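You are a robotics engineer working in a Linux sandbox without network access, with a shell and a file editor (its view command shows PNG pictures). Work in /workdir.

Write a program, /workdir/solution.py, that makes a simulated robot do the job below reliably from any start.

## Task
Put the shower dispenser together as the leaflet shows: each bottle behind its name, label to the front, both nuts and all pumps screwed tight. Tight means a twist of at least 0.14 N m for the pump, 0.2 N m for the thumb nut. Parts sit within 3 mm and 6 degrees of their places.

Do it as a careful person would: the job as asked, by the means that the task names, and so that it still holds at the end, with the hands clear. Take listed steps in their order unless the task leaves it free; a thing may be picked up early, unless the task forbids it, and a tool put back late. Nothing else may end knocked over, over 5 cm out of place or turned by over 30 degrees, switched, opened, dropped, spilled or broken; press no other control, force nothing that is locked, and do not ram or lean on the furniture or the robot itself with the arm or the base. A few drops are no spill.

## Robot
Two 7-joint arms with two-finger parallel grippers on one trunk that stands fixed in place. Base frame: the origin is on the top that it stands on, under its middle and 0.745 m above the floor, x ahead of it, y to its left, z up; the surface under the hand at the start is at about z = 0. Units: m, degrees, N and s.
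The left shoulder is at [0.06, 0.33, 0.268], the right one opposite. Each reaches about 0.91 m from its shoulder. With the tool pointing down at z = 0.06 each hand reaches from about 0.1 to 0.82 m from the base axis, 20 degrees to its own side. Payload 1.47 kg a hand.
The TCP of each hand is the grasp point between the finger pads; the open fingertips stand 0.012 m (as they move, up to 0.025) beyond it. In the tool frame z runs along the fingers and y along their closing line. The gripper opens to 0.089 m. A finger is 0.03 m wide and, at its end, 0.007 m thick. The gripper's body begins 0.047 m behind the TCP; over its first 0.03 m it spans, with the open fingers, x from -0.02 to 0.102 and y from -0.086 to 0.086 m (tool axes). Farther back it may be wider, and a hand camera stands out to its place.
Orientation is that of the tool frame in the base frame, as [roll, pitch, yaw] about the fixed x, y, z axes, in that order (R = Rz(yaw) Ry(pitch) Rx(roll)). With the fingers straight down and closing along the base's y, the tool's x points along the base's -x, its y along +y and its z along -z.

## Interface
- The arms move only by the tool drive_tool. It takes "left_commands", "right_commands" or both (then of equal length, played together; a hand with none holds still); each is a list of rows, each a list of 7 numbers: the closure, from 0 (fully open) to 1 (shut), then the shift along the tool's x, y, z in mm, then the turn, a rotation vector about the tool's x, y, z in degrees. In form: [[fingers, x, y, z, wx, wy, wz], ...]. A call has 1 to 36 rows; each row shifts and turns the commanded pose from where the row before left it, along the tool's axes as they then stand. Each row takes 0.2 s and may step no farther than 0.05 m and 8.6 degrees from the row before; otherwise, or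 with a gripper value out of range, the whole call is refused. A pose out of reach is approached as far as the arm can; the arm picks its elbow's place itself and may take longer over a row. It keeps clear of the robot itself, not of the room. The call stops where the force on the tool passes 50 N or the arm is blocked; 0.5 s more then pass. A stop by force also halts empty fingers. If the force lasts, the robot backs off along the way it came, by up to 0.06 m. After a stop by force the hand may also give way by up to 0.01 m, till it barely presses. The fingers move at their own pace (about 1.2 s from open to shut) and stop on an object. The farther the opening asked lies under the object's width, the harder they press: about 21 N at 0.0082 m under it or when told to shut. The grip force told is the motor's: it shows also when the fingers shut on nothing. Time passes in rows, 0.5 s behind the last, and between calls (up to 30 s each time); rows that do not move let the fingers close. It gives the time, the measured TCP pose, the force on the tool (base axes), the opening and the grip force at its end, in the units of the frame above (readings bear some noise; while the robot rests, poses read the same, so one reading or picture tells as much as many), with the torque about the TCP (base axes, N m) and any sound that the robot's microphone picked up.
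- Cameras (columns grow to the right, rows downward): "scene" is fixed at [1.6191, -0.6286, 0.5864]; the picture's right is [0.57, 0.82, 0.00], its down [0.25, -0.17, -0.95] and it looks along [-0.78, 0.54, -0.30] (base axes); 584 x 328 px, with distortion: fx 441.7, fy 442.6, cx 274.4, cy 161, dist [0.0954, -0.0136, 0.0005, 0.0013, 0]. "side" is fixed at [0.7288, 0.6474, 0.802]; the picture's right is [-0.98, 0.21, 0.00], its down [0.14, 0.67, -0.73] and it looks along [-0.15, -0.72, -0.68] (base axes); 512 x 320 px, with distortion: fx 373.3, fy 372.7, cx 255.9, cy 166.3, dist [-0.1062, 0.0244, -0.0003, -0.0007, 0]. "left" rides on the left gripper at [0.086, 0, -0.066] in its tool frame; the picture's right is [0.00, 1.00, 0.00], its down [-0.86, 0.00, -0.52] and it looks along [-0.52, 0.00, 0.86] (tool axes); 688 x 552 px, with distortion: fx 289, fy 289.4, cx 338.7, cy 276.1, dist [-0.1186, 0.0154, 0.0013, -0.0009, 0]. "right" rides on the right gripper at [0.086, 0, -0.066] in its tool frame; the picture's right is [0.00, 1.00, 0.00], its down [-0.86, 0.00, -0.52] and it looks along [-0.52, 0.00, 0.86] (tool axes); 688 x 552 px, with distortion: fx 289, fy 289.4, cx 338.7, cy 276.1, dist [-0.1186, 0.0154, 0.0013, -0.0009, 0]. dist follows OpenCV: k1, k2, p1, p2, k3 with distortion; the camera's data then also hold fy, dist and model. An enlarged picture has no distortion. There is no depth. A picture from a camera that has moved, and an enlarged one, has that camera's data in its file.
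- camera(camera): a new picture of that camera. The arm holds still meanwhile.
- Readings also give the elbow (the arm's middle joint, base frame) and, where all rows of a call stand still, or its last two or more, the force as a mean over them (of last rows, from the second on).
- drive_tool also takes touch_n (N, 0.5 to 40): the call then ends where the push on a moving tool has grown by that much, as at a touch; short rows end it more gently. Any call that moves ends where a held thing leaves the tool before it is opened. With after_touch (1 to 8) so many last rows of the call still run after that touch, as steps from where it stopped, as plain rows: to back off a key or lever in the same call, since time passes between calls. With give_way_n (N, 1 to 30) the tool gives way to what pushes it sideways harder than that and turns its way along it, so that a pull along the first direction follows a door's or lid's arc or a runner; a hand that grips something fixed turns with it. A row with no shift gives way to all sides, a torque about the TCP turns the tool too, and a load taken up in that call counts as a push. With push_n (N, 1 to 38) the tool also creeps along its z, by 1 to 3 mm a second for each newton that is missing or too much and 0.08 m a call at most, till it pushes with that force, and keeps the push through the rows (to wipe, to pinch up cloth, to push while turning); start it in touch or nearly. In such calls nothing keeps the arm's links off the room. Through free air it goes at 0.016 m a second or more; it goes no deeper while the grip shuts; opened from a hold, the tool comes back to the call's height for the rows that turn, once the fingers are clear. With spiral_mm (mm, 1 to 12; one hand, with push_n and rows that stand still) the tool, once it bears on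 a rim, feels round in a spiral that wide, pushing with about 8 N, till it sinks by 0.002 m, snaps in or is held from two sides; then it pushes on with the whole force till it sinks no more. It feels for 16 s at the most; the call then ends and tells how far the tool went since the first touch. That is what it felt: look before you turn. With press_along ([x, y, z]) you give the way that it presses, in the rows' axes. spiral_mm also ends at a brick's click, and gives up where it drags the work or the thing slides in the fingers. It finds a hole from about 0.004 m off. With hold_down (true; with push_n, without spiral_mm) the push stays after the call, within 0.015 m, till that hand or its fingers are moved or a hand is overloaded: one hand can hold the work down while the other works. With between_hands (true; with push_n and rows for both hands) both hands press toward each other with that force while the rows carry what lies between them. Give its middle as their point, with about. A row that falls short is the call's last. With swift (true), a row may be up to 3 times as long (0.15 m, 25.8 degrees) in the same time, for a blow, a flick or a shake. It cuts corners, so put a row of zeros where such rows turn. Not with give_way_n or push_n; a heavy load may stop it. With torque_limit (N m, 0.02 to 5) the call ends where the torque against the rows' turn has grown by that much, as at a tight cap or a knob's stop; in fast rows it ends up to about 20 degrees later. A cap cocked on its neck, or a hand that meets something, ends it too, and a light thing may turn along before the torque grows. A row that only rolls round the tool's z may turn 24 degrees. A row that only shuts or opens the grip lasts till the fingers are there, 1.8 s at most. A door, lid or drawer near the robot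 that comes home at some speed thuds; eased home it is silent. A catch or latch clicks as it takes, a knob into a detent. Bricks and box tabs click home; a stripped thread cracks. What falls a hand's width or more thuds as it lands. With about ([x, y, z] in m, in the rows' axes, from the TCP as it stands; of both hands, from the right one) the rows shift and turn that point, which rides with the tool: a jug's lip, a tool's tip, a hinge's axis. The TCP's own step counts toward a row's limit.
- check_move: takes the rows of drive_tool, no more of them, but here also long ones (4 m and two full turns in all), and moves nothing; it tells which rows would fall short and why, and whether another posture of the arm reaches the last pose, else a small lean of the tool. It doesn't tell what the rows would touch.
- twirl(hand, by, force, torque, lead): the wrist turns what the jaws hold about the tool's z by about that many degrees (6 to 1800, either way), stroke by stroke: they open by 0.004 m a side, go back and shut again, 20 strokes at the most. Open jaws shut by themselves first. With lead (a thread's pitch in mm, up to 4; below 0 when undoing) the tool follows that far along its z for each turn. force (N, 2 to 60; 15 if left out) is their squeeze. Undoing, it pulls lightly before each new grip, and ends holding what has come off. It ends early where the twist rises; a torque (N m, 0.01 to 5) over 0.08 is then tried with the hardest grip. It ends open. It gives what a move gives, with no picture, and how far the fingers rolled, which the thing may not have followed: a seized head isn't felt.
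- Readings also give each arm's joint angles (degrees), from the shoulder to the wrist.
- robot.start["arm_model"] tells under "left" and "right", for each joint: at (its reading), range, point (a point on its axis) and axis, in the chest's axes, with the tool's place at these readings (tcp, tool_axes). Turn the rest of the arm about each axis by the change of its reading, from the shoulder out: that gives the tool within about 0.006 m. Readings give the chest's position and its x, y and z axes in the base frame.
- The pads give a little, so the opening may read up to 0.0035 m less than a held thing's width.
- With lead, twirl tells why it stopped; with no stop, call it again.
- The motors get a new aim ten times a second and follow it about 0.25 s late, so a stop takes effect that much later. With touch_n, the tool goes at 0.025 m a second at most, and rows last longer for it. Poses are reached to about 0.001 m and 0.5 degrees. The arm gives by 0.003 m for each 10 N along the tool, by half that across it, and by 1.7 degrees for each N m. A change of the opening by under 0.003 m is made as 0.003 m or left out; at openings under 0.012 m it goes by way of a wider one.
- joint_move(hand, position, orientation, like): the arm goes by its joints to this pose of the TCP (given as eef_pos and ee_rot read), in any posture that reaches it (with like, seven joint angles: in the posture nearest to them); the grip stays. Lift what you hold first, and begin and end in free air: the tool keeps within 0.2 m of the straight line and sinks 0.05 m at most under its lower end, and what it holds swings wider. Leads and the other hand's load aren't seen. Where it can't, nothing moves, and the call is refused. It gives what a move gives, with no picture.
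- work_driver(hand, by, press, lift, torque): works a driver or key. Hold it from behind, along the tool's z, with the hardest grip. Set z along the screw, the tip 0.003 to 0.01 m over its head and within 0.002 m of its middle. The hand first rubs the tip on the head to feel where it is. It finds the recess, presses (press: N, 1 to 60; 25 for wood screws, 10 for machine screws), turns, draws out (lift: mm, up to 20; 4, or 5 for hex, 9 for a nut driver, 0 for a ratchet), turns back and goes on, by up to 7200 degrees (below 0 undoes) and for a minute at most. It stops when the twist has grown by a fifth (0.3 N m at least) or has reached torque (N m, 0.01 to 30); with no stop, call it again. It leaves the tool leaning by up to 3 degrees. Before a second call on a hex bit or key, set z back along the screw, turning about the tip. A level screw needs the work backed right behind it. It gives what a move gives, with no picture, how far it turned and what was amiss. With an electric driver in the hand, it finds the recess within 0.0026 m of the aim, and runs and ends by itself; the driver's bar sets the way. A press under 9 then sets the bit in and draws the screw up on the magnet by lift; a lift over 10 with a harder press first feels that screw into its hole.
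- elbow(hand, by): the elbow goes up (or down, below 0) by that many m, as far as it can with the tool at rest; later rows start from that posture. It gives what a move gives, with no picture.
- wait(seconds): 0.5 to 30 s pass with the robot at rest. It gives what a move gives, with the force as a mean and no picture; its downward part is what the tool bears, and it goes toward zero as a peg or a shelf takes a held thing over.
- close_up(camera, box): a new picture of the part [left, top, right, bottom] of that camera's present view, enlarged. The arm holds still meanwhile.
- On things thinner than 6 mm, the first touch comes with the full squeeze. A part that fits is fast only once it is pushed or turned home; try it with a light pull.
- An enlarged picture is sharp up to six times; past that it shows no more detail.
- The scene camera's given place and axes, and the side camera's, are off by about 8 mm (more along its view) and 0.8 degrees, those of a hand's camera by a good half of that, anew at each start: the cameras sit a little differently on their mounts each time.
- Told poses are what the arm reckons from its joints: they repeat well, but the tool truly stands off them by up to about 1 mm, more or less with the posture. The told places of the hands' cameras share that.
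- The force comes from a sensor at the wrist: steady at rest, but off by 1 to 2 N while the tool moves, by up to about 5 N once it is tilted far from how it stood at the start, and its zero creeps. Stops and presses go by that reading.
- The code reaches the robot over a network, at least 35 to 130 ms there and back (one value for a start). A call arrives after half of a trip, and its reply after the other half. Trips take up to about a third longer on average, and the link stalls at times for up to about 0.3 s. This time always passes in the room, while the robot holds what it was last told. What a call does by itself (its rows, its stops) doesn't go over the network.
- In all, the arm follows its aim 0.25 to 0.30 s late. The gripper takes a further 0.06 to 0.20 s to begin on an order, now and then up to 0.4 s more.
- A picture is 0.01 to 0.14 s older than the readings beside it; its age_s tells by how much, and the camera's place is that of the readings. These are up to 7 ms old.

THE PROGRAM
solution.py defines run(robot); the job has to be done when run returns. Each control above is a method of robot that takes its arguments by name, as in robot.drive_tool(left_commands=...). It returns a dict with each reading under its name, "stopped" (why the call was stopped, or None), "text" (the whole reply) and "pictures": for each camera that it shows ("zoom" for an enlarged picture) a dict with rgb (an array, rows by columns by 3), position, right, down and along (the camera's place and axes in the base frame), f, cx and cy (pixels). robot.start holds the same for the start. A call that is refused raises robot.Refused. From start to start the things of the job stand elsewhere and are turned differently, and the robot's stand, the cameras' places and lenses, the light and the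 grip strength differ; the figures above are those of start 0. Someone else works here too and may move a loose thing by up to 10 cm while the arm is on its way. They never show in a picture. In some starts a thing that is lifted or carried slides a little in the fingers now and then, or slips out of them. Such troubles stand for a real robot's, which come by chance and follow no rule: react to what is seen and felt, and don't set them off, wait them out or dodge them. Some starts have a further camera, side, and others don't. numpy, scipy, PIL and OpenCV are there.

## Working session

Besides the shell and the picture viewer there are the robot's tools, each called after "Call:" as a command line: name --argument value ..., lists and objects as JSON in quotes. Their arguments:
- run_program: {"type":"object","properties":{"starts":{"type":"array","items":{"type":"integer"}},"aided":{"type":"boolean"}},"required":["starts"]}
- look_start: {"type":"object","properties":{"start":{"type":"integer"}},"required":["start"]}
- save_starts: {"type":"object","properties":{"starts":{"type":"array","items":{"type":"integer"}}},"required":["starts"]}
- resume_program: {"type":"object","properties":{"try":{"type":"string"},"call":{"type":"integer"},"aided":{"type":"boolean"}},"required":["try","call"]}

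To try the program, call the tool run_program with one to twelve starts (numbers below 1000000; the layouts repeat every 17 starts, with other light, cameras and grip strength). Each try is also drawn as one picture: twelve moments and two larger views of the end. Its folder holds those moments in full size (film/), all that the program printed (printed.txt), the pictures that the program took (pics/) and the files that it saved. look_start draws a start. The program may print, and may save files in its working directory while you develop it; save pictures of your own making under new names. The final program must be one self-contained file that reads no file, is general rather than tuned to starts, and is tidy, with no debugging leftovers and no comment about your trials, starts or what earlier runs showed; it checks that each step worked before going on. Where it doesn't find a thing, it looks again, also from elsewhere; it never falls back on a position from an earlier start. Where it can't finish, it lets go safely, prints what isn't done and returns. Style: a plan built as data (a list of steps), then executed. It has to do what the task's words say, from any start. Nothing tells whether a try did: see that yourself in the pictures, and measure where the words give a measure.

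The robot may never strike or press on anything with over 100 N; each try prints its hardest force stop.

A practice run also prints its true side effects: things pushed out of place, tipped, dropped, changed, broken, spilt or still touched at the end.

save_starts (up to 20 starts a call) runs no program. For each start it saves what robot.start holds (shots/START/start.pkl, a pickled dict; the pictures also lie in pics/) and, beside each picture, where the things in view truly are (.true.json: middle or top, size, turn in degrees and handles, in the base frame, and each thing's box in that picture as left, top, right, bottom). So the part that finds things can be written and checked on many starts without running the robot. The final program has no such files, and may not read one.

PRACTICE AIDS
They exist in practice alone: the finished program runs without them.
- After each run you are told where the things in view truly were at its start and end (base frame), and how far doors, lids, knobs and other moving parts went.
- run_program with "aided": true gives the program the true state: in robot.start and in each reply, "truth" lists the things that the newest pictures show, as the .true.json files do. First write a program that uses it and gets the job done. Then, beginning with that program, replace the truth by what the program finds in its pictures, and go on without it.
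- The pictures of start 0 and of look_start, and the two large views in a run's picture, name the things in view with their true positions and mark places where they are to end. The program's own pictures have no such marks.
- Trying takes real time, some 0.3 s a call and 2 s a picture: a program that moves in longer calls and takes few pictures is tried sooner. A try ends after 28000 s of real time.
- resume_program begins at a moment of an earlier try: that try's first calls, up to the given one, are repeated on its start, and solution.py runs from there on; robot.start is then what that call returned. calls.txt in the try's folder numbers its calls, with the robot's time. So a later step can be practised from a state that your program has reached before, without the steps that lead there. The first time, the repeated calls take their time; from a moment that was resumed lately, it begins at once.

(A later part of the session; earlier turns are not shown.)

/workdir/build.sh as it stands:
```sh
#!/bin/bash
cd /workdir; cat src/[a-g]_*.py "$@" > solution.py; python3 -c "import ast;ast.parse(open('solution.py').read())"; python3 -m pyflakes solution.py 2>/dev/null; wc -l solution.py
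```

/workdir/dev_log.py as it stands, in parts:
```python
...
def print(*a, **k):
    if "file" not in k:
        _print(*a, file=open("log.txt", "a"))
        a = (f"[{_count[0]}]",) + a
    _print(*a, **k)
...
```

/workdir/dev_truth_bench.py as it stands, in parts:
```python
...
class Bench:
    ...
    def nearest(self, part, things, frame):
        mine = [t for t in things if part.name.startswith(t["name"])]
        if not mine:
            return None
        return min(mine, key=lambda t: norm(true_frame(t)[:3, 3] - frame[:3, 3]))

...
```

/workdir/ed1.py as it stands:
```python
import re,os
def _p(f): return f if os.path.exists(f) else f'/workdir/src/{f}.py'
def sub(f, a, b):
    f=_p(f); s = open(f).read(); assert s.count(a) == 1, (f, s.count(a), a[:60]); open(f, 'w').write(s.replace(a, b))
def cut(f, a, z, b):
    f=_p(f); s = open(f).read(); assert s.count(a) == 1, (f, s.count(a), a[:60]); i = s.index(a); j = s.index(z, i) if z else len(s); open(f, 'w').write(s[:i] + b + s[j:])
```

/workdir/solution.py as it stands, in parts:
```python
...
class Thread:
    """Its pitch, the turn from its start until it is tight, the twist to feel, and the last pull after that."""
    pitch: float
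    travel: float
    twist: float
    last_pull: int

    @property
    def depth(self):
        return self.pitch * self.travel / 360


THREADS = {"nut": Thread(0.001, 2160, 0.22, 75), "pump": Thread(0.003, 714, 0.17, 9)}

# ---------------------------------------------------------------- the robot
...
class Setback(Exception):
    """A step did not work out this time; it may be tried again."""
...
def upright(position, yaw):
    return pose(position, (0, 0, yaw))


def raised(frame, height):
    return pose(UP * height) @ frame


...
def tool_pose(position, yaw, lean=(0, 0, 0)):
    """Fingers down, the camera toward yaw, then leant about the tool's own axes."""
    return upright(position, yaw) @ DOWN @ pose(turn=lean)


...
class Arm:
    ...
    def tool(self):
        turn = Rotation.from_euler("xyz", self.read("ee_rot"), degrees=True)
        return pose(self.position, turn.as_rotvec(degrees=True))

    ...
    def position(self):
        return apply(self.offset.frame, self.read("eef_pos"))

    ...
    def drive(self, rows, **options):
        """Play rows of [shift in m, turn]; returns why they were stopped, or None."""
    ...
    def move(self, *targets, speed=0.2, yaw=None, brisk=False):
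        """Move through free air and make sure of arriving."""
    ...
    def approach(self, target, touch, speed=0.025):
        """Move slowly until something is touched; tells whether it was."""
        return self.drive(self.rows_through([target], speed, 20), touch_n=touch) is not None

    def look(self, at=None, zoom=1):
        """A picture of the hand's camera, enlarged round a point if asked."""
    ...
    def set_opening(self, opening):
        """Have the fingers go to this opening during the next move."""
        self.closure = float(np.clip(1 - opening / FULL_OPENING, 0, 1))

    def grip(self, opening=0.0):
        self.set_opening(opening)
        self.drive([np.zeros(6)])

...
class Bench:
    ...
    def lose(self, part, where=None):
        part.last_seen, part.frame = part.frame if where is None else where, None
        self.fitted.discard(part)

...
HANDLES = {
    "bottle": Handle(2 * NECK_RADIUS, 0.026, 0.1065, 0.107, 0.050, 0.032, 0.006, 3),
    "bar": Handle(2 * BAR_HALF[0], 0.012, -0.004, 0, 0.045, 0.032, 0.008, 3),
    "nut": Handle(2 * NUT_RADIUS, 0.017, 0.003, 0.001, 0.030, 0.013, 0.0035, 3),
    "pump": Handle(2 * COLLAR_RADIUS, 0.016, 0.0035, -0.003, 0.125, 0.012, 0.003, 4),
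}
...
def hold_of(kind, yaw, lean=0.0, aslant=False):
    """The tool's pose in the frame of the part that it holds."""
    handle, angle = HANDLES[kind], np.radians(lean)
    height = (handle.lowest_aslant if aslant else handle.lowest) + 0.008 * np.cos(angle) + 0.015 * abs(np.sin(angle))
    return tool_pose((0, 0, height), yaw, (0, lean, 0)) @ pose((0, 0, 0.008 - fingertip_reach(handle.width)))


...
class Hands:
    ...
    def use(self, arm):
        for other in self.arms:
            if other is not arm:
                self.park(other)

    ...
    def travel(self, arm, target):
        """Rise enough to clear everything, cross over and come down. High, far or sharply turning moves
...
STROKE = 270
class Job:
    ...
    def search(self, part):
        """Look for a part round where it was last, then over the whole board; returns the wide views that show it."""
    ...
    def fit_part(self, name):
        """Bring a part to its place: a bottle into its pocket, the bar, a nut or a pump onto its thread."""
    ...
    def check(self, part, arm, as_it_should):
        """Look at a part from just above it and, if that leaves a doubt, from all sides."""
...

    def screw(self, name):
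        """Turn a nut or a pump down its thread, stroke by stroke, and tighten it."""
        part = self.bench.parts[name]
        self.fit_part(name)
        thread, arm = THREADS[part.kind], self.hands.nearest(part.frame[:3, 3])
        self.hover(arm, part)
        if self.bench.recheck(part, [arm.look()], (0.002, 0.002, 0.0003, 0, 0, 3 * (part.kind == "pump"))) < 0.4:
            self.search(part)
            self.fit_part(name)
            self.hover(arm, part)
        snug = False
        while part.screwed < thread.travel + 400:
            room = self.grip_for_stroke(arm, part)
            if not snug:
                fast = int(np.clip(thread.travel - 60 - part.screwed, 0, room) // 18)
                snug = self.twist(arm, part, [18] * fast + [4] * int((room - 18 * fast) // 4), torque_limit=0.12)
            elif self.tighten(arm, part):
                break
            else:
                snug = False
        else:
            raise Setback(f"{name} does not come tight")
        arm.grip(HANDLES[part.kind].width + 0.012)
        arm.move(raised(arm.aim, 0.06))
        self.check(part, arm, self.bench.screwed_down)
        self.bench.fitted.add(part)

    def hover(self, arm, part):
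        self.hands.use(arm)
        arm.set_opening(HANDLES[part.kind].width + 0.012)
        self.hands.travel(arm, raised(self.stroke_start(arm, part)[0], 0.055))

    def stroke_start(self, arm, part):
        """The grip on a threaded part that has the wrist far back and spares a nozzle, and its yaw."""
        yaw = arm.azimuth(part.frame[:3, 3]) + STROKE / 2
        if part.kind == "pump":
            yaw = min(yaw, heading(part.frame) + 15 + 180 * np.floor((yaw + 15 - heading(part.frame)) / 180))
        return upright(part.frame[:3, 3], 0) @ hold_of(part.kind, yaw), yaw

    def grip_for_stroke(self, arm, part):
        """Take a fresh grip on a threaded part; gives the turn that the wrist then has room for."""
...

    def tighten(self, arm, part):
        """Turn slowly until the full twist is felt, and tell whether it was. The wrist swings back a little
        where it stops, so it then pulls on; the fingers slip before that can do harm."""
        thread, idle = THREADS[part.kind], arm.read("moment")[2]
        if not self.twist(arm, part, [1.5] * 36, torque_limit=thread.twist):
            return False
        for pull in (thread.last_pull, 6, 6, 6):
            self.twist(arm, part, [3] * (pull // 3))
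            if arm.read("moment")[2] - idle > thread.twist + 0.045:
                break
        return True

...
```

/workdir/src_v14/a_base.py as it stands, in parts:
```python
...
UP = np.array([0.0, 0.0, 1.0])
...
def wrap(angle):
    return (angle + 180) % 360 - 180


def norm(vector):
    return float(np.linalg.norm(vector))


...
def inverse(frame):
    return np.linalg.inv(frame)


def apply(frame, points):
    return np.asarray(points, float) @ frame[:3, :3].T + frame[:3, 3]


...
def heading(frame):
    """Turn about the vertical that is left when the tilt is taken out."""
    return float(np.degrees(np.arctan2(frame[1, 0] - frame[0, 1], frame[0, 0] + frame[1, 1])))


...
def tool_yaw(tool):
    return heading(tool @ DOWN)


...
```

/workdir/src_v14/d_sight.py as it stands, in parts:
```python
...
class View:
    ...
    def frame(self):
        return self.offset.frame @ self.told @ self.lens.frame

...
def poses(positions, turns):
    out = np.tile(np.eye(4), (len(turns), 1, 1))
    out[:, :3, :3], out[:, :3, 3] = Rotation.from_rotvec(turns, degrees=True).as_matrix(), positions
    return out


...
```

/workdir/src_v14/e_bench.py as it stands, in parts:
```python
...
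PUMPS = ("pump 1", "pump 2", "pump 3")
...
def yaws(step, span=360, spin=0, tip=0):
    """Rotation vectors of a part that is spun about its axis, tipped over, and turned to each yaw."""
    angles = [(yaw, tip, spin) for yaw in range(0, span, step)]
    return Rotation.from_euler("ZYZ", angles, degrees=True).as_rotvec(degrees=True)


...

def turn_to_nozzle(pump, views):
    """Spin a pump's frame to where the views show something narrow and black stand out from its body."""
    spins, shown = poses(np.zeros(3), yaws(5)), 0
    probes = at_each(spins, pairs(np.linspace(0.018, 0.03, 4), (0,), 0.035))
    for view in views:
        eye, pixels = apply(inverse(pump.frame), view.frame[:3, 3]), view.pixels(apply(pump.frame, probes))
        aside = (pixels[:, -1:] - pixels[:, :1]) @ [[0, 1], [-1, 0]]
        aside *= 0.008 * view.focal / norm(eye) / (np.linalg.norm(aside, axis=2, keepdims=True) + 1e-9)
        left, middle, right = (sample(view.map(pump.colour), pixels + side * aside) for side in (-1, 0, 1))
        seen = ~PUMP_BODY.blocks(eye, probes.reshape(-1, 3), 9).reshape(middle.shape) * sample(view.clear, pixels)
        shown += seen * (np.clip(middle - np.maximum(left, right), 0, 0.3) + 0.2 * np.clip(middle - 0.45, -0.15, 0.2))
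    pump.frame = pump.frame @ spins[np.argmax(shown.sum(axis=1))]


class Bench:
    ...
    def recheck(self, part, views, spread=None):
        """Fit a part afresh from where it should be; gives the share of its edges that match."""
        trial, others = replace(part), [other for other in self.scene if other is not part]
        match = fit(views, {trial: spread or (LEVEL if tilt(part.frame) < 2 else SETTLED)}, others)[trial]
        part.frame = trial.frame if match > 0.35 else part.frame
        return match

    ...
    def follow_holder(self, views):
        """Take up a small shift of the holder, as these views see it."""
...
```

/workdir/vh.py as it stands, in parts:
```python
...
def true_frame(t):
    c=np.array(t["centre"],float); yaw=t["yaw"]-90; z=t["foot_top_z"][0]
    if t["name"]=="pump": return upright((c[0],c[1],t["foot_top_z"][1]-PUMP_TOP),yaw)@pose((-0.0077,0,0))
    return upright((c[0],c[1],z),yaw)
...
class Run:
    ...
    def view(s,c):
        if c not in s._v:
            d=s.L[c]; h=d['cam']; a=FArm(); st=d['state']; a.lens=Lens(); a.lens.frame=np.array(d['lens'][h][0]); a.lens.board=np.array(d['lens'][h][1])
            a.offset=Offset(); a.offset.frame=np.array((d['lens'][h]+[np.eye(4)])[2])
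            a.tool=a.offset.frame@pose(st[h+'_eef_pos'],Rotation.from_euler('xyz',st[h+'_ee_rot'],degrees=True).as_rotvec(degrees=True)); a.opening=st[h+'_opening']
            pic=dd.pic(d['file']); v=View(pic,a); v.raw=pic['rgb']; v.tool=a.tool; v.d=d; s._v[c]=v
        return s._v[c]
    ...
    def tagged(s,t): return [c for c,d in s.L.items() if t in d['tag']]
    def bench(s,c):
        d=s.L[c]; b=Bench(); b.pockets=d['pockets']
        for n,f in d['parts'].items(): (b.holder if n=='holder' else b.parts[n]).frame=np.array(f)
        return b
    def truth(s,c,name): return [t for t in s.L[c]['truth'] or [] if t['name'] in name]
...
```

```bash
cd /workdir && ./build.sh && cat vh.py | head -70; for d in runs/0{27,33,35,36,46,49,50,51}_*; do n=$(grep -c '"tag": "check<screw".*"truth": \[' $d/truth.jsonl 2>/dev/null); [ "$n" -gt 2 ] && echo -n "$(basename $d):$n "; done
```

```text
2079 solution.py
"""offline harness: loads sources, rebuilds Views and bench state from saved runs (020+)"""
import re,json,glob,os,sys,types,time,numpy as np,cv2,dd
sys.modules['vhG']=types.ModuleType('vhG'); G=sys.modules['vhG'].__dict__
for f in sorted(glob.glob('/workdir/'+os.environ.get('SRC','src')+'/[a-g]_*.py')): exec(compile(open(f).read(),f,'exec'),G)
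globals().update({k:v for k,v in G.items() if not k.startswith('__')})
np.set_printoptions(precision=1,suppress=True,linewidth=200)
def true_frame(t):
    c=np.array(t["centre"],float); yaw=t["yaw"]-90; z=t["foot_top_z"][0]
    if t["name"]=="pump": return upright((c[0],c[1],t["foot_top_z"][1]-PUMP_TOP),yaw)@pose((-0.0077,0,0))
    return upright((c[0],c[1],z),yaw)
class FArm: pass
class Run:
    def __init__(s,run):
        s.name=run; s.L={d['call']:d for d in dd.load(run)}; s._v={}
    def view(s,c):
        if c not in s._v:
            d=s.L[c]; h=d['cam']; a=FArm(); st=d['state']; a.lens=Lens(); a.lens.frame=np.array(d['lens'][h][0]); a.lens.board=np.array(d['lens'][h][1])
            a.offset=Offset(); a.offset.frame=np.array((d['lens'][h]+[np.eye(4)])[2])
            a.tool=a.offset.frame@pose(st[h+'_eef_pos'],Rotation.from_euler('xyz',st[h+'_ee_rot'],degrees=True).as_rotvec(degrees=True)); a.opening=st[h+'_opening']
            pic=dd.pic(d['file']); v=View(pic,a); v.raw=pic['rgb']; v.tool=a.tool; v.d=d; s._v[c]=v
        return s._v[c]
    def views(s,a,b): return [s.view(c) for c in s.L if a<=c<=b]
    def tagged(s,t): return [c for c,d in s.L.items() if t in d['tag']]
    def bench(s,c):
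        d=s.L[c]; b=Bench(); b.pockets=d['pockets']
        for n,f in d['parts'].items(): (b.holder if n=='holder' else b.parts[n]).frame=np.array(f)
        return b
    def truth(s,c,name): return [t for t in s.L[c]['truth'] or [] if t['name'] in name]
def err(f,t):
    d=inverse(t)@f; return np.r_[d[:3,3]*1000,turn_of(d)]
def draw(view,parts,scene=(),scale=2,box=None,reach=3,found=True):
    im=cv2.resize(view.raw[:,:,::-1],None,fx=scale,fy=scale,interpolation=cv2.INTER_CUBIC)
    allp=[]
    for p in parts:
        e=Edges(view,p,scene,reach); allp+=[view.pixels(apply(p.frame,[HEARTS.get(p.kind,(0,0,0))]))[0]]
        for px,n,m,w in zip(e.pixels,e.normals,e.miss,e.weight):
            q=(px+.5)*scale-.5; cv2.circle(im,tuple(int(x) for x in np.round(q*8)),8,(0,255,255),-1,cv2.LINE_AA,3)
            if w>.3 and found:
                q=(px+n*m+.5)*scale-.5; cv2.circle(im,tuple(int(x) for x in np.round(q*8)),6,(0,0,255),-1,cv2.LINE_AA,3)
    if box and len(allp):
        c=np.clip(np.mean(allp,0)*scale,box//2,np.array(im.shape[1::-1])-box//2).astype(int); im=im[c[1]-box//2:c[1]+box//2,c[0]-box//2:c[0]+box//2]
    return im
027_start15:5 027_start33:5 027_start34:5 027_start35:5 027_start36:5 027_start37:5 027_start40:5 027_start46:5 046_start108:5 046_start109:5 046_start110:5 046_start111:5 046_start112:5 046_start113:5 046_start114:5 046_start60:5 
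```

```bash
cd /workdir && cat > t124.py <<'E'
from vh import *
def final_truth(R,c,p):
    ts=[true_frame(t) for t in R.truth(c,('pump',))]
    return min(ts,key=lambda f:norm((f-p.frame)[:3,3]))
out=[]
for d in sorted(glob.glob('runs/027_*')+glob.glob('runs/046_*')):
    R=Run(os.path.basename(d)); line=[]
    for name,c0,c in zip(PUMPS,R.tagged('screw<go')[-3:],R.tagged('check<screw')[-3:]):
        row=[]
        for k in (c0,c):
            B=R.bench(k); p=B.parts[name]; v=R.view(k); T=final_truth(R,k,p); e=lambda: wrap(heading(p.frame)-heading(T))
            e0=e(); B.follow_holder([v]); B.recheck(p,[v],(0.003,0.003,0.002,0,0,3)); e1=e()
            turn_to_nozzle(p,[v]); e2=e(); B.recheck(p,[v],(0.001,0.001,0.0003,0,0,5)); e3=e()
            row+=[e0,e1,e2,e3]
        row+=[wrap(heading(T)-tool_yaw(v.tool)), wrap(heading(T)-heading(B.holder.frame))]
        out.append(row); line.append(' '.join(f'{x:4.0f}' for x in row))
    print(R.name[:3],R.name[9:].rjust(3),' |'.join(line))
out=np.array(out); print(out.mean(0),out.std(0),np.abs(out).max(0))
E
python3 t124.py
```

```text
Traceback (most recent call last):
  File "/workdir/t124.py", line 11, in <module>
    B=R.bench(k); p=B.parts[name]; v=R.view(k); T=final_truth(R,k,p); e=lambda: wrap(heading(p.frame)-heading(T))
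                                     ~~~~~~^^^
  File "/workdir/vh.py", line 20, in view
    pic=dd.pic(d['file']); v=View(pic,a); v.raw=pic['rgb']; v.tool=a.tool; v.d=d; s._v[c]=v
               ~^^^^^^^^
KeyError: 'file'
```

```bash
cd /workdir && cat dd.py; for d in runs/027_* runs/046_* runs/037_* runs/042_* runs/048_* runs/052_*; do echo -n "$(basename $d):$(ls $d/pics | wc -l)/$(wc -l < $d/truth.jsonl) "; done; df -h /workdir | tail -1
```

```text
import json,glob,numpy as np,cv2,os
def load(run):
    """pictures of a run with tag, truth, readings"""
    run=run if run.startswith('/') else '/workdir/runs/'+run
    fs=[f for f in sorted(glob.glob(run+'/pics/*.png'),key=lambda f:int(os.path.basename(f).split('_')[0])) if not os.path.basename(f).startswith('000_')]
    out=[]
    if not fs: return [json.loads(l) for l in open(run+'/truth.jsonl')]
    for f,l in zip(fs,open(run+'/truth.jsonl')):
        d=json.loads(l); d['file']=f; assert d['cams'][0] in f,(f,d['cams']); out.append(d)
    return out
def pic(f):
    d=json.load(open(f[:-4]+'.json')); d['rgb']=cv2.imread(f)[:,:,::-1].copy(); d['file']=f; return d
027_start15:0/63 027_start33:0/60 027_start34:0/60 027_start35:0/61 027_start36:0/86 027_start37:0/61 027_start40:0/74 027_start46:0/61 046_start108:130/61 046_start109:132/62 046_start110:128/60 046_start111:220/106 046_start112:144/68 046_start113:182/87 046_start114:218/105 046_start60:132/62 037_start47:128/60 037_start48:156/74 037_start49:138/65 037_start50:128/60 037_start51:128/60 037_start52:156/74 037_start53:152/72 037_start54:130/61 042_start55:130/61 042_start56:130/61 042_start57:130/61 042_start58:128/60 042_start59:128/60 042_start60:168/80 042_start61:246/119 042_start62:156/74 048_start114:132/62 048_start122:132/62 048_start125:132/62 048_start128:168/80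 048_start129:130/61 048_start131:132/62 048_start134:132/62 048_start97:158/75 052_start140:132/62 052_start141:142/67 052_start142:132/62 052_start143:166/79 052_start145:158/75 052_start148:158/75 052_start150:160/76 052_start151:156/74 /dev/vda        252G  8.8G   73G  11% /ls: cannot access 'runs/027_start15/pics': No such file or directory
ls: cannot access 'runs/027_start33/pics': No such file or directory
ls: cannot access 'runs/027_start34/pics': No such file or directory
ls: cannot access 'runs/027_start35/pics': No such file or directory
ls: cannot access 'runs/027_start36/pics': No such file or directory
ls: cannot access 'runs/027_start37/pics': No such file or directory
ls: cannot access 'runs/027_start40/pics': No such file or directory
ls: cannot access 'runs/027_start46/pics': No such file or directory
```

```bash
cd /workdir && cat > t124.py <<'E'
from vh import *
def final_truth(R,c,p,B):
    ts=[true_frame(t) for t in R.truth(c,('pump',))]
    return min(ts,key=lambda f:norm((f-p.frame)[:3,3])) if ts else B.holder.frame
out=[]
for d in sorted(sum([glob.glob(f'runs/{r}_*') for r in ('046','037','042','048','052')],[])):
    R=Run(os.path.basename(d)); line=[]
    for name,c0,c in zip(PUMPS,[k for k in R.L if R.L[k]['tag']=='screw<go'][-3:],R.tagged('check<screw')[-3:]):
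        row=[]
        for k in (c0,c):
            B=R.bench(k); p=B.parts[name]; v=R.view(k); T=final_truth(R,k,p,B); e=lambda: wrap(heading(p.frame)-heading(T))
            e0=e(); B.follow_holder([v]); B.recheck(p,[v],(0.003,0.003,0.002,0,0,3)); e1=e()
            turn_to_nozzle(p,[v]); e2=e(); B.recheck(p,[v],(0.001,0.001,0.0003,0,0,5)); e3=e()
            row+=[e0,e1,e2,e3]
        row+=[wrap(heading(T)-tool_yaw(v.tool))]
        out.append(row); line.append(''.join(f'{x:4.0f}' for x in row))
    print(R.name[1:3],R.name[9:].rjust(3),' |'.join(line))
out=np.array(out); print(out.mean(0),out.std(0),np.abs(out).max(0))
E
python3 t124.py
```

```text
37  47   -2  -2 -47 -45   2   2 -53 -52 -17 |  -2  -3  -8  -6 -13 -14-164-162  -2 |  -1  -2  -7  -5   1   1 156 156 -15
37  48   -2  -1-156-156   1   1 -54 -52 -16 |  -2  -1-141-142   4   4 159 159 -19 |  -2  -1 149 151   2   3 168 170 -17
37  49   -2  -2-147-145   0   1  81  90 -15 |  -1  -1  74  78   1   1  81  90 -16 |  -2  -1  74  77   0   1  81  89 -15
37  50   -2  -2 -42 -42   0   0 -55 -55 -15 |  -1  -1  -6  -4   2   2  -3  -3 -17 |  -1  -2  -2  -2   2   2  -3  -1 -17
37  51   -2  -2 118 118   0   1 131 129 -15 |  -2  -4-104-104  -2  -1 144 143 -13 |  -3  -3 162 159  -1  -1  24  24 -14
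37  52   -2  -2  83  81  -1  -1  94  90 -14 |  -2  -2  93  91   2   1 106 105 -16 |  -2  -2-127-128   1   2-133-136 -16
37  53   -2  -4 -44 -41  -2  -1 -51 -49 -13 |  -1  -3  -3  -3  -0  -1 -51 -50 -14 |  -1  -2 153 151  -1  -1  -6  -5 -14
37  54   -1  -2 -47 -45   0   1 -54 -53 -15 |  -1  -1  -6  -4   3   2  -3  -1 -18 |  -2  -2  73  75   1   1  -4  -3 -16
42  55   -2  -1 -46 -46  -0  -0 -50 -51 -14 |  -2  -2 148 149   0   1 -54 -54 -15 |  -2  -1  -6  -5   0   1 171 171 -15
42  56   -2  -2 103  98  -7  -6-121-123  -8 |  -3  -2-102-102   1   0-110-109 -15 |  -2  -2-107-105   1   0-115-114 -16
42  57   -2  -3  82  83  -0  -0  95  92 -15 |  -2  -2 113 112   0   0 120 113 -15 |  -2  -3 -93 -93   2   1 146 146 -17
42  58   -2  -3 -43 -43  -1  -1 -51 -51 -13 |  -2  -2  -7  -6   1   2 -53 -52 -16 |  -3  -2  -7  -6  -0  -0  -0   1 -15
42  59   -2  -1 -46 -44   1   1 -54 -54 -16 |  -1  -1  29  24   3   3 -52 -52 -17 |  -2  -2  -2  -2  -0   1   1   2 -15
42  60   -2  -2 123 124   1   1 -54 -51 -16 |  -2  -2-117-115   3   3 138 138 -18 |  -3  -1-121-119  -0   1-144-145 -15
42  61   -1  -3  -3  -3 -18 -18  12   9   4 |  -1   0-150-150   2   3-172-172 -18 |  -2  -1 119 121   3   3 128 129 -18
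42  62   -2  -2  93  91   1   1 106  98 -15 |  -2  -1 -86 -83   2   3 113 111 -17 |  -3  -2 -97 -95   1   2-113-113 -16
46 108    1   1  86  85   2   2 147 145 -17 |   2   2 122 120   2   3 123 122 -17 |   1   1-139-140   0   0-150-148 -15
46 109    0   0 -45 -46  -2  -2 -57 -55 -13 |  -1  -1  -6  -4  -4  -4  81  85 -11 |  -1  -0  -0   0  -1  -1  -6  -6 -13
46 110    1  -0 -40 -38  -4  -4 -54 -53 -11 |  -0   1  31  28  -0   1 -54 -53 -15 |   0   1  31  27  -0   1 -49 -50 -15
46 111   -1  -1-106-103  -1  -1 -51 -51 -14 |  -0  -1-106-103  -2  -2 123 123 -13 |  -1  -1-106-105  -1  -1-121-121 -14
46 112   -0  -0  -5  -0  -1  -1 -51 -51 -13 |   0   1   1   1  -1  -1 159 158 -14 |  -0  -1 134 136 -14 -13 -78 -86  -1
46 113   -0   1 141 141  -2  -1 109 107 -13 |  -0   1 116 115  -2  -1-151-156 -13 |   1   1 126 125   0   1-119-118 -15
46 114    0  -1  -1  -1   0  -1  -1  -1 -15 |  -0  -1  -1  -1  -2  -1  -1  -1 -13 |  -1  -1  -1   0  -0  -0  -0  -0 -15
46  60    0   0-115-113  -1  -1 -56 -54 -13 |   0   1 131 130   1   1-134-134 -16 |  -1   0-120-118   0   1 141 141 -15
48 114   -2  -3  -3  -4  -1  -1  -1  -1 -14 |  -2  -2  -2  -3   0  -0  -0  -1 -15 |  -1  -1  -1  -2  -1   0   0   1 -14
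48 122   -2  -0  -5  -6   1   2 -48 -49 -16 |  -2  -1-141-140   1   3 163 166 -16 |  -2  -2-147-147   1   2-153-154 -16
48 125   -2  -3 142 140   1   1 101  96 -16 |  -2  -1 119 116   1   1 126 126 -15 |  -2  -2-102-102   1   1 151 150 -16
48 128   -2  -2-107-106  -1  -2 -52 -52 -13 |  -2  -1-116-115   1   2 132 131 -16 |  -2  -1-121-118   1   1-129-129 -15
48 129   -2  -3  -3  -3  -0  -0 -50 -51 -15 |  -2  -1  29  23   1   0  -5  -5 -15 |  -3  -3 172 172   0   1 131 129 -15
48 131   -2  -2 143 143   0   1 -49 -50 -15 |  -2  -2 158 157   1   1 151 148 -16 |  -2  -2-157-159   1   2-143-143 -16
48 134   -1  -0 -45 -43   2   2 -48 -49 -17 |  -2  -2 -72 -71   2   3  83  87 -17 |  -2  -1 -66 -67   0   0  80  86 -15
48  97   -1  -0 150 151   2   2 -53 -53 -17 |  -1  -0 130 127  -1   0 145 144 -14 |  -2  -1 129 128   2   3 143 144 -18
52 140   -2  -2 -47 -44   1   2 -48 -48 -16 |  -2   0 145 146   3   3 -47 -48 -18 |  -2  -1 134 135   2   3 168 166 -17
52 141   -2  -1 109 108   2   3 -52 -51 -17 |  -2  -2-107-104   2   4-111-111 -18 |  -3  -3-108-106  -0   1-119-118 -15
52 142   -3  -3 142 142  -2  -1  94  90 -13 |  -2  -1 154 159  -6  -6 124 120  -8 |  -2  -1 -96 -97   0   1-109-106 -15
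52 143   -1  -1 -46 -43   3   3 -52 -50 -18 |  -2  -2  -7  -4   1   1   1   1 -16 |  -3  -2  28  24   1   2   2   3 -16
52 145   -2  -2 118 117  -0  -0 125 125 -15 |  -2  -2-117-115   1   2-128-130 -16 |  -1  -0 125 125   4   5-125-126 -19
52 148   -3  -2  -7  -6   1   1  -4  -2 -16 |  -2  -1-151-149   1   0 -50 -50 -16 |  -2  -2-147-147  -6  -5  25  21  -9
52 150   -1  -2 -42 -40  -1  -1 -46 -45 -14 |  -3  -4  76  80  -3  -3  82  90 -12 |  -2  -3  77  82   2   2   2   2 -17
52 151   -2  -1 -41 -40   1   2 -48 -48 -16 |  -2  -2  73  75   2   3  83  88 -17 |  -2  -2  73  75   1   1  81  88 -16
[ -1.5  -1.4   3.5   3.9  -0.1   0.2   6.2   6.5 -14.8] [ 0.9  1.1 97.6 97.2  3.   3.1 97.5 97.5  3.1] [  3.2   4.2 172.3 172.1  18.5  18.1 171.7 171.5  19.3]
```

```bash
cd /workdir && python3 - <<'E'
from ed1 import *
sub('e_bench','''def turn_to_nozzle(pump, views):''','''def turn_to_nozzle(pump, views, within=180):''')
sub('e_bench','''    spins, shown = poses(np.zeros(3), yaws(5)), 0
''','''    spins, shown = poses(np.zeros(3), np.outer(range(-within, within, 5), UP)), 0
''')
E
grep -n "^def poses" -A8 src/d_sight.py; cat > t125.py <<'E'
from vh import *
def final_truth(R,c,p,B):
    ts=[true_frame(t) for t in R.truth(c,('pump',))]
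    return min(ts,key=lambda f:norm((f-p.frame)[:3,3])) if ts else B.holder.frame
out=[]
for d in sorted(sum([glob.glob(f'runs/{r}_*') for r in ('046','037','042','048','052')],[])):
    R=Run(os.path.basename(d)); line=[]; c=R.tagged('check<screw')[-1]; ks=[k for k in R.L if k>c][:4]
    for name in PUMPS:
        row=[]
        for k in ks:
            B=R.bench(k); p=B.parts[name]; v=R.view(k)
            if apply(inverse(B.holder.frame),v.frame[:3,3])[0]>-0.03: continue
            T=final_truth(R,k,p,B); e=lambda: wrap(heading(p.frame)-heading(T))
            B.follow_holder([v]); B.recheck(p,[v],(0.003,0.003,0.001,0,0,0))
            turn_to_nozzle(p,[v],45); e2=e(); B.recheck(p,[v],(0.001,0.001,0.0003,0,0,8)); e3=e()
            row+=[e2,e3]; out.append([e2,e3])
        line.append(''.join(f'{x:4.0f}' for x in row))
    print(R.name[1:3],R.name[9:].rjust(3),' |'.join(line))
out=np.array(out); print(out.mean(0),out.std(0),np.abs(out).max(0))
E
python3 t125.py
```

```text
264:def poses(positions, turns):
265-    out = np.tile(np.eye(4), (len(turns), 1, 1))
266-    out[:, :3, :3], out[:, :3, 3] = Rotation.from_rotvec(turns, degrees=True).as_matrix(), positions
267-    return out
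268-
269-
270-def at_each(frames, points):
271-    return points @ frames[:, :3, :3].swapaxes(1, 2) + frames[:, None, :3, 3]
272-
37  47   -3  -0 | -14 -14 |   6   3
37  48    1   6 |  -1   1 |  -2   4
37  49    1   1   6  -0 |   1   4  -4  -0 |   1   4  -4   1
37  50    0   1  -5  -1 |  -4   2  -4  -2 |  -3   4  -3   3
37  51   -4  -1 |  -1   1 |  -1   2
37  52    4  -1  -1  -1 |   6  -0   6   2 |   7   3   2   4
37  53    4  -1  -1  -0 |   4  -0  -1   1 |  -1   1  -1   2
37  54   -4   0 |  -3   0 |  -4   0
42  55   -5  -1 |   6   2 |  -4   1
42  56   -1  -6 -11  -5 |   5   0  -5   1 |  -5  -2  -5   1
42  57    5   0  -0   2 |   0  -1  -5   1 |   1   2  -4   3
42  58   -6  -2 |   7   2 |  -5   1
42  59    6   1 |   8   3 |   6   3
42  60   -4   0 |   3   3 |   1   4
42  61   -8  -5 |  -2   2 |  -2   1
42  62   -4  -1 |  -1   3 |  -3   2
46 108    2  -1   2   1 |  -2  -2   3   2 |  -5  -0  -5   2
46 109    3  -1 |   6   1 |   4   1
46 110   -4  -1 |  -4  -0 |  -4   1
46 111   -6  -1 |  -1  -0 |  -6   1
46 112   -6  -2 |  -1   0 |  -3   2
46 113    4  -1 |   4   1 |  -4   2
46 114    4  -1  -1   1 |  -1  -2  -6   1 |  -5   0  -5   1
46  60   -5  -2 |  -4   0 |  -4   1
48 114    4  -1  -1   0 |  -0  -1  -5   2 |   5   2  -5   3
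48 122   -3   1 |  -2   1 |  -3   4
48 125    6  -1   6   1 |   6   1  -4   3 |   6   2  -4   2
48 128    3  -2 |   2   4 |  -4   2
48 129    5  -0 |  -4  -1 |  -4   2
48 131    6   0   6   3 |  -4  -1  -4   2 |  -3   1  -3   2
48 134    2   2   7   0 |  -3   3  -3   0 |  -4   2  -4   1
48  97    3  -2   3  -0 |   5  -1  -5   1 |  -2   2  -2   4
52 140   -3   0 |  -1   3 |   8   5
52 141    7   2  -3   2 |   9   2  -1   3 |  -4  -0  -4   2
52 142    4  -2  -1  -0 | -11  -7  -6  -3 |  -4   1  -4   3
52 143   -2   1 |   1   2 |   6   4
52 145   -5  -1 |  -3  -1 |  -0   4
52 148    1   1   1  -1 |  -5   1   5  -1 | -10  -3  -5  -4
52 150    4  -1 |  -3  -0 |   7   5
52 151    7   2   2  -0 |   8   4  -2   0 |   1   3  -4   1
[-0.7  0.7] [4.4 2.3] [13.8 13.6]
```

```bash
cd /workdir && cat dev_truth_bench.py; cat > e203.py <<'E'
from ed1 import *
cut('g_job','''    def screw(self, name):''','''    def tighten(self, arm, part):''','''    def screw(self, name):
        """Screw a nut or a pump tight. A nozzle ends a fixed turn from where its thread was started,
        so a pump that misses the front is undone and started that much farther round."""
        bench, part = self.bench, self.bench.parts[name]
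        self.fit_part(name)
        arm = self.hands.nearest(part.frame[:3, 3])
        self.hover(arm, part)
        if bench.recheck(part, [arm.look()], (0.002, 0.002, 0.0003, 0, 0, 3 * (part.kind == "pump"))) < 0.4:
            self.search(part)
            self.fit_part(name)
            self.hover(arm, part)
        self.screw_down(arm, part)
        for _ in range(2 if part.kind == "pump" else 0):
            miss = self.look_at_nozzle(arm, part)
            if abs(miss) < 5:
                break
            self.undo(arm, part, 360)
            self.look_at_nozzle(arm, part)
            self.undo(arm, part, part.screwed + -miss % 360)
            self.screw_down(arm, part)
        bench.fitted.add(part)

    def screw_down(self, arm, part):
        """Turn a part down its thread, stroke by stroke, and tighten it."""
        thread, snug = THREADS[part.kind], False
        while part.screwed < thread.travel + 400:
            room = self.grip_for_stroke(arm, part)
            if not snug:
                fast = int(np.clip(thread.travel - 60 - part.screwed, 0, room) // 18)
                snug = self.twist(arm, part, [18] * fast + [4] * int((room - 18 * fast) // 4), torque_limit=0.12)
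            elif self.tighten(arm, part):
                break
            else:
                snug = False
        else:
            raise Setback(f"{part.name} does not come tight")
        self.leave(arm, part)
        self.check(part, arm, self.bench.screwed_down)

    def undo(self, arm, part, turn):
        while turn > 0:
            stroke = min(turn, self.grip_for_stroke(arm, part, way=-1))
            count = int(stroke // 12) + 1
            self.twist(arm, part, [-stroke / count] * count)
            turn -= stroke
        self.leave(arm, part)

    def look_at_nozzle(self, arm, pump):
        """See from behind how far a pump has truly turned in the fingers; gives its nozzle's turn from the front."""
        spot, reckoned = arm.aim[:3, 3], heading(pump.frame)
        behind = np.clip(wrap(reckoned + 180 - arm.azimuth(spot)), -STROKE / 2, STROKE / 2)
        arm.move(tool_pose(spot, arm.azimuth(spot) + behind), brisk=True)
        view = arm.look()
        turn_to_nozzle(pump, [view], within=45)
        self.bench.recheck(pump, [view], (0.001, 0.001, 0.0003, 0, 0, 8))
        pump.screwed += wrap(reckoned - heading(pump.frame))
        return wrap(heading(pump.frame) - heading(self.bench.holder.frame))

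    def hover(self, arm, part):
        self.hands.use(arm)
        arm.set_opening(HANDLES[part.kind].width + 0.012)
        self.hands.travel(arm, raised(self.stroke_start(arm, part)[0], 0.055))

    def leave(self, arm, part):
        arm.grip(HANDLES[part.kind].width + 0.012)
        arm.move(raised(arm.aim, 0.06))

    def stroke_start(self, arm, part, way=1):
        """The grip on a threaded part that has the wrist far back and spares a nozzle, and the turn left from it."""
        azimuth, back = arm.azimuth(part.frame[:3, 3]), STROKE / 2
        if part.kind == "pump":
            back = min(back, back + 30 - (back + 15 - way * (heading(part.frame) - azimuth)) % 180)
        return upright(part.frame[:3, 3], 0) @ hold_of(part.kind, azimuth + way * back), back + STROKE / 2

    def grip_for_stroke(self, arm, part, way=1):
        """Take a fresh grip on a threaded part; gives the turn, on or (way -1) off, that the wrist has room for."""
        width, (tool, room) = HANDLES[part.kind].width, self.stroke_start(arm, part, way)
        hovering = arm.position[2] - tool[2, 3] > 0.02
        if not hovering:
            arm.grip(width + 0.012)
        if part.kind == "nut" and not hovering:
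            arm.move(tool, brisk=True)
        else:
            arm.move(raised(arm.aim, 0 if hovering else 0.042), raised(tool, 0.042), brisk=True)
            if arm.approach(tool, touch=5):
                raise Setback(f"the fingers met something beside {part.name}")
        arm.grip()
        if abs(arm.opening - width) > 0.005:
            self.bench.lose(part)
            raise Setback(f"the fingers did not close on {part.name}")
        return room

    def twist(self, arm, part, steps, **options):
        """Turn the gripped part clockwise by these steps, following its thread; tells whether the twist stopped that."""
        thread, yaw = THREADS[part.kind], arm.yaw
        sinking = np.diff(thread.sunk(part.screwed + np.cumsum([0, *steps])))
        stopped = arm.drive([np.array([0, 0, down, 0, 0, step]) for down, step in zip(sinking, steps)], **options)
        turn = yaw - arm.yaw
        rise = thread.sunk(part.screwed) - thread.sunk(part.screwed + turn)
        part.frame, part.screwed = part.frame @ upright(UP * rise, -turn), max(0.0, part.screwed + turn)
        return stopped is not None

''')
sub('a_base','''    @property
    def depth(self):
        return self.pitch * self.travel / 360
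''','''    @property
    def depth(self):
        return self.sunk(self.travel)

    def sunk(self, turn):
        return self.pitch * np.clip(turn, 0, self.travel) / 360
''')
E
python3 e203.py; ./build.sh; awk 'length>120' solution.py; python3 - <<'E'
import numpy as np
rng=np.random.default_rng(0); m=0
for _ in range(1000):
    az,h=rng.uniform(-180,180,2); yaw=az+135
    old=min(yaw,h+15+180*np.floor((yaw+15-h)/180)); back=135
    new=az+min(back,back+30-(back+15-(h-az))%180); m=max(m,abs(old-new))
print(m)
E
```

```text
BOTTLES = ("shampoo bottle", "shower gel bottle", "hand soap bottle")


@dataclass
class Part:
    name: str
    kind: str
    frame: np.ndarray = None


def true_frame(t):
    c = np.array(t["centre"], float); yaw = t["yaw"] - 90; z = t["foot_top_z"][0]
    if t["name"] == "pump":
        return upright((c[0], c[1], t["foot_top_z"][1] - PUMP_TOP), yaw) @ pose((-0.0077, 0, 0))
    return upright((c[0], c[1], z), yaw)


class Bench:
    def __init__(self, link):
        self.link = link
        self.parts = {}
        self.holder = None
        self.pockets = dict(zip(BOTTLES, POCKET_YS))

    def snap(self, arm, tag):
        TAG[0] = tag
        return self.link.act("camera", camera=arm.name)["truth"]

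    def obstacles(self, without=None):
        boxes = solids("holder", self.holder) + solids("rack", self.holder @ upright((0.045, 0.27, 0), 90))
        boxes.append(Box(self.holder, (-1, -1, -0.1), (1, 1, 0)))
        boxes.append(Box(self.holder, (-0.5, -0.5, 0), (-0.125, 0.5, 0.20)))
        boxes.append(Box(self.holder, (-0.5, -0.5, 0), (-0.16, 0.5, 0.27)))
        boxes.append(Box(np.eye(4), (-0.1, -0.05, 0), (0.125, 0.05, 0.6)))
        for part in self.parts.values():
            if part is not without:
                boxes += solids(part.kind, part.frame)
        return boxes

    def survey(self, hands):
        things = self.link.robot.start["truth"]
        self.holder = true_frame([t for t in things if t["name"] == "dispenser holder"][0])
        seen = {}
        for arm in hands.arms[::-1]:
            hands.use(arm)
            for k, turn in enumerate((135, 45, -45, -135)):
                spot = apply(self.holder, (0.05, 0.08 * arm.side, (0.30, 0.24)[k % 2]))
                hands.travel(arm, tool_pose(spot, arm.azimuth(spot) + turn))
                for t in self.snap(arm, "survey"):
                    seen[(t["name"], tuple(np.round(t["centre"], 2)) if t["name"] in ("pump", "thumb nut") else 0)] = t
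        for name, kind in [(b, "bottle") for b in BOTTLES] + [("locking bar", "bar"), ("thumb nut", "nut"), ("pump", "pump")]:
            frames = sorted((true_frame(t) for t in seen.values() if t["name"] == name), key=lambda f: (inverse(self.holder) @ f)[0, 3])
            for k, frame in enumerate(frames):
                n = f"{name} {k + 1}" if kind in ("nut", "pump") else name
                self.parts[n] = Part(n, kind, frame)

    def nearest(self, part, things, frame):
        mine = [t for t in things if part.name.startswith(t["name"])]
        if not mine:
            return None
        return min(mine, key=lambda t: norm(true_frame(t)[:3, 3] - frame[:3, 3]))

    def relocate(self, part, arm, hands):
        t = self.nearest(part, self.snap(arm, "hover " + part.name), part.frame)
        if t is None or norm(true_frame(t)[:3, 3] - part.frame[:3, 3]) > 0.03:
            t = self.nearest(part, self.link.act("camera", camera="scene")["truth"] + ([t] if t else []), part.frame)
        if t is None:
            raise Setback("not seen")
        print("   hover", part.name, t["centre"], t["yaw"], t.get("tilt"), "moved %.1f" % (1000 * norm(true_frame(t)[:3, 3] - part.frame[:3, 3])))
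        if t.get("tilt", 0) > 10:
            raise Setback("it is not upright")
        part.frame = true_frame(t)

    def in_hand(self, part, arm, hold):
        expected = arm.tool @ inverse(hold)
        t = self.nearest(part, self.snap(arm, "held " + part.name), expected)
        if t is None:
            return hold
        d = inverse(arm.tool @ inverse(hold)) @ true_frame(t)
        print("   held", part.name, np.round(d[:3, 3] * 1000, 1), round(heading(d), 1), "tilt", t.get("tilt"))
        if norm(d[:3, 3]) > 0.002:
            return inverse(pose(d[:3, 3])) @ hold
        return hold

    def confirm(self, part, arm):
        t = self.nearest(part, self.snap(arm, "placed " + part.name), part.frame)
        if t is not None:
            d = inverse(part.frame) @ true_frame(t)
            print("   placed", part.name, np.round(d[:3, 3] * 1000, 1), round(heading(d), 1), "tilt", t.get("tilt"))

    def inspect(self, hands):
        arm = max(hands.arms, key=lambda a: -norm(a.position - self.holder[:3, 3]))
        for y in (-0.06, 0.06):
            hands.travel(arm, self.holder @ tool_pose((0.03, y, 0.25), 0))
            self.snap(arm, "inspect")
2116 solution.py
        """Turn the gripped part clockwise by these steps, following its thread; tells whether the twist stopped that."""
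2.842170943040401e-14
```

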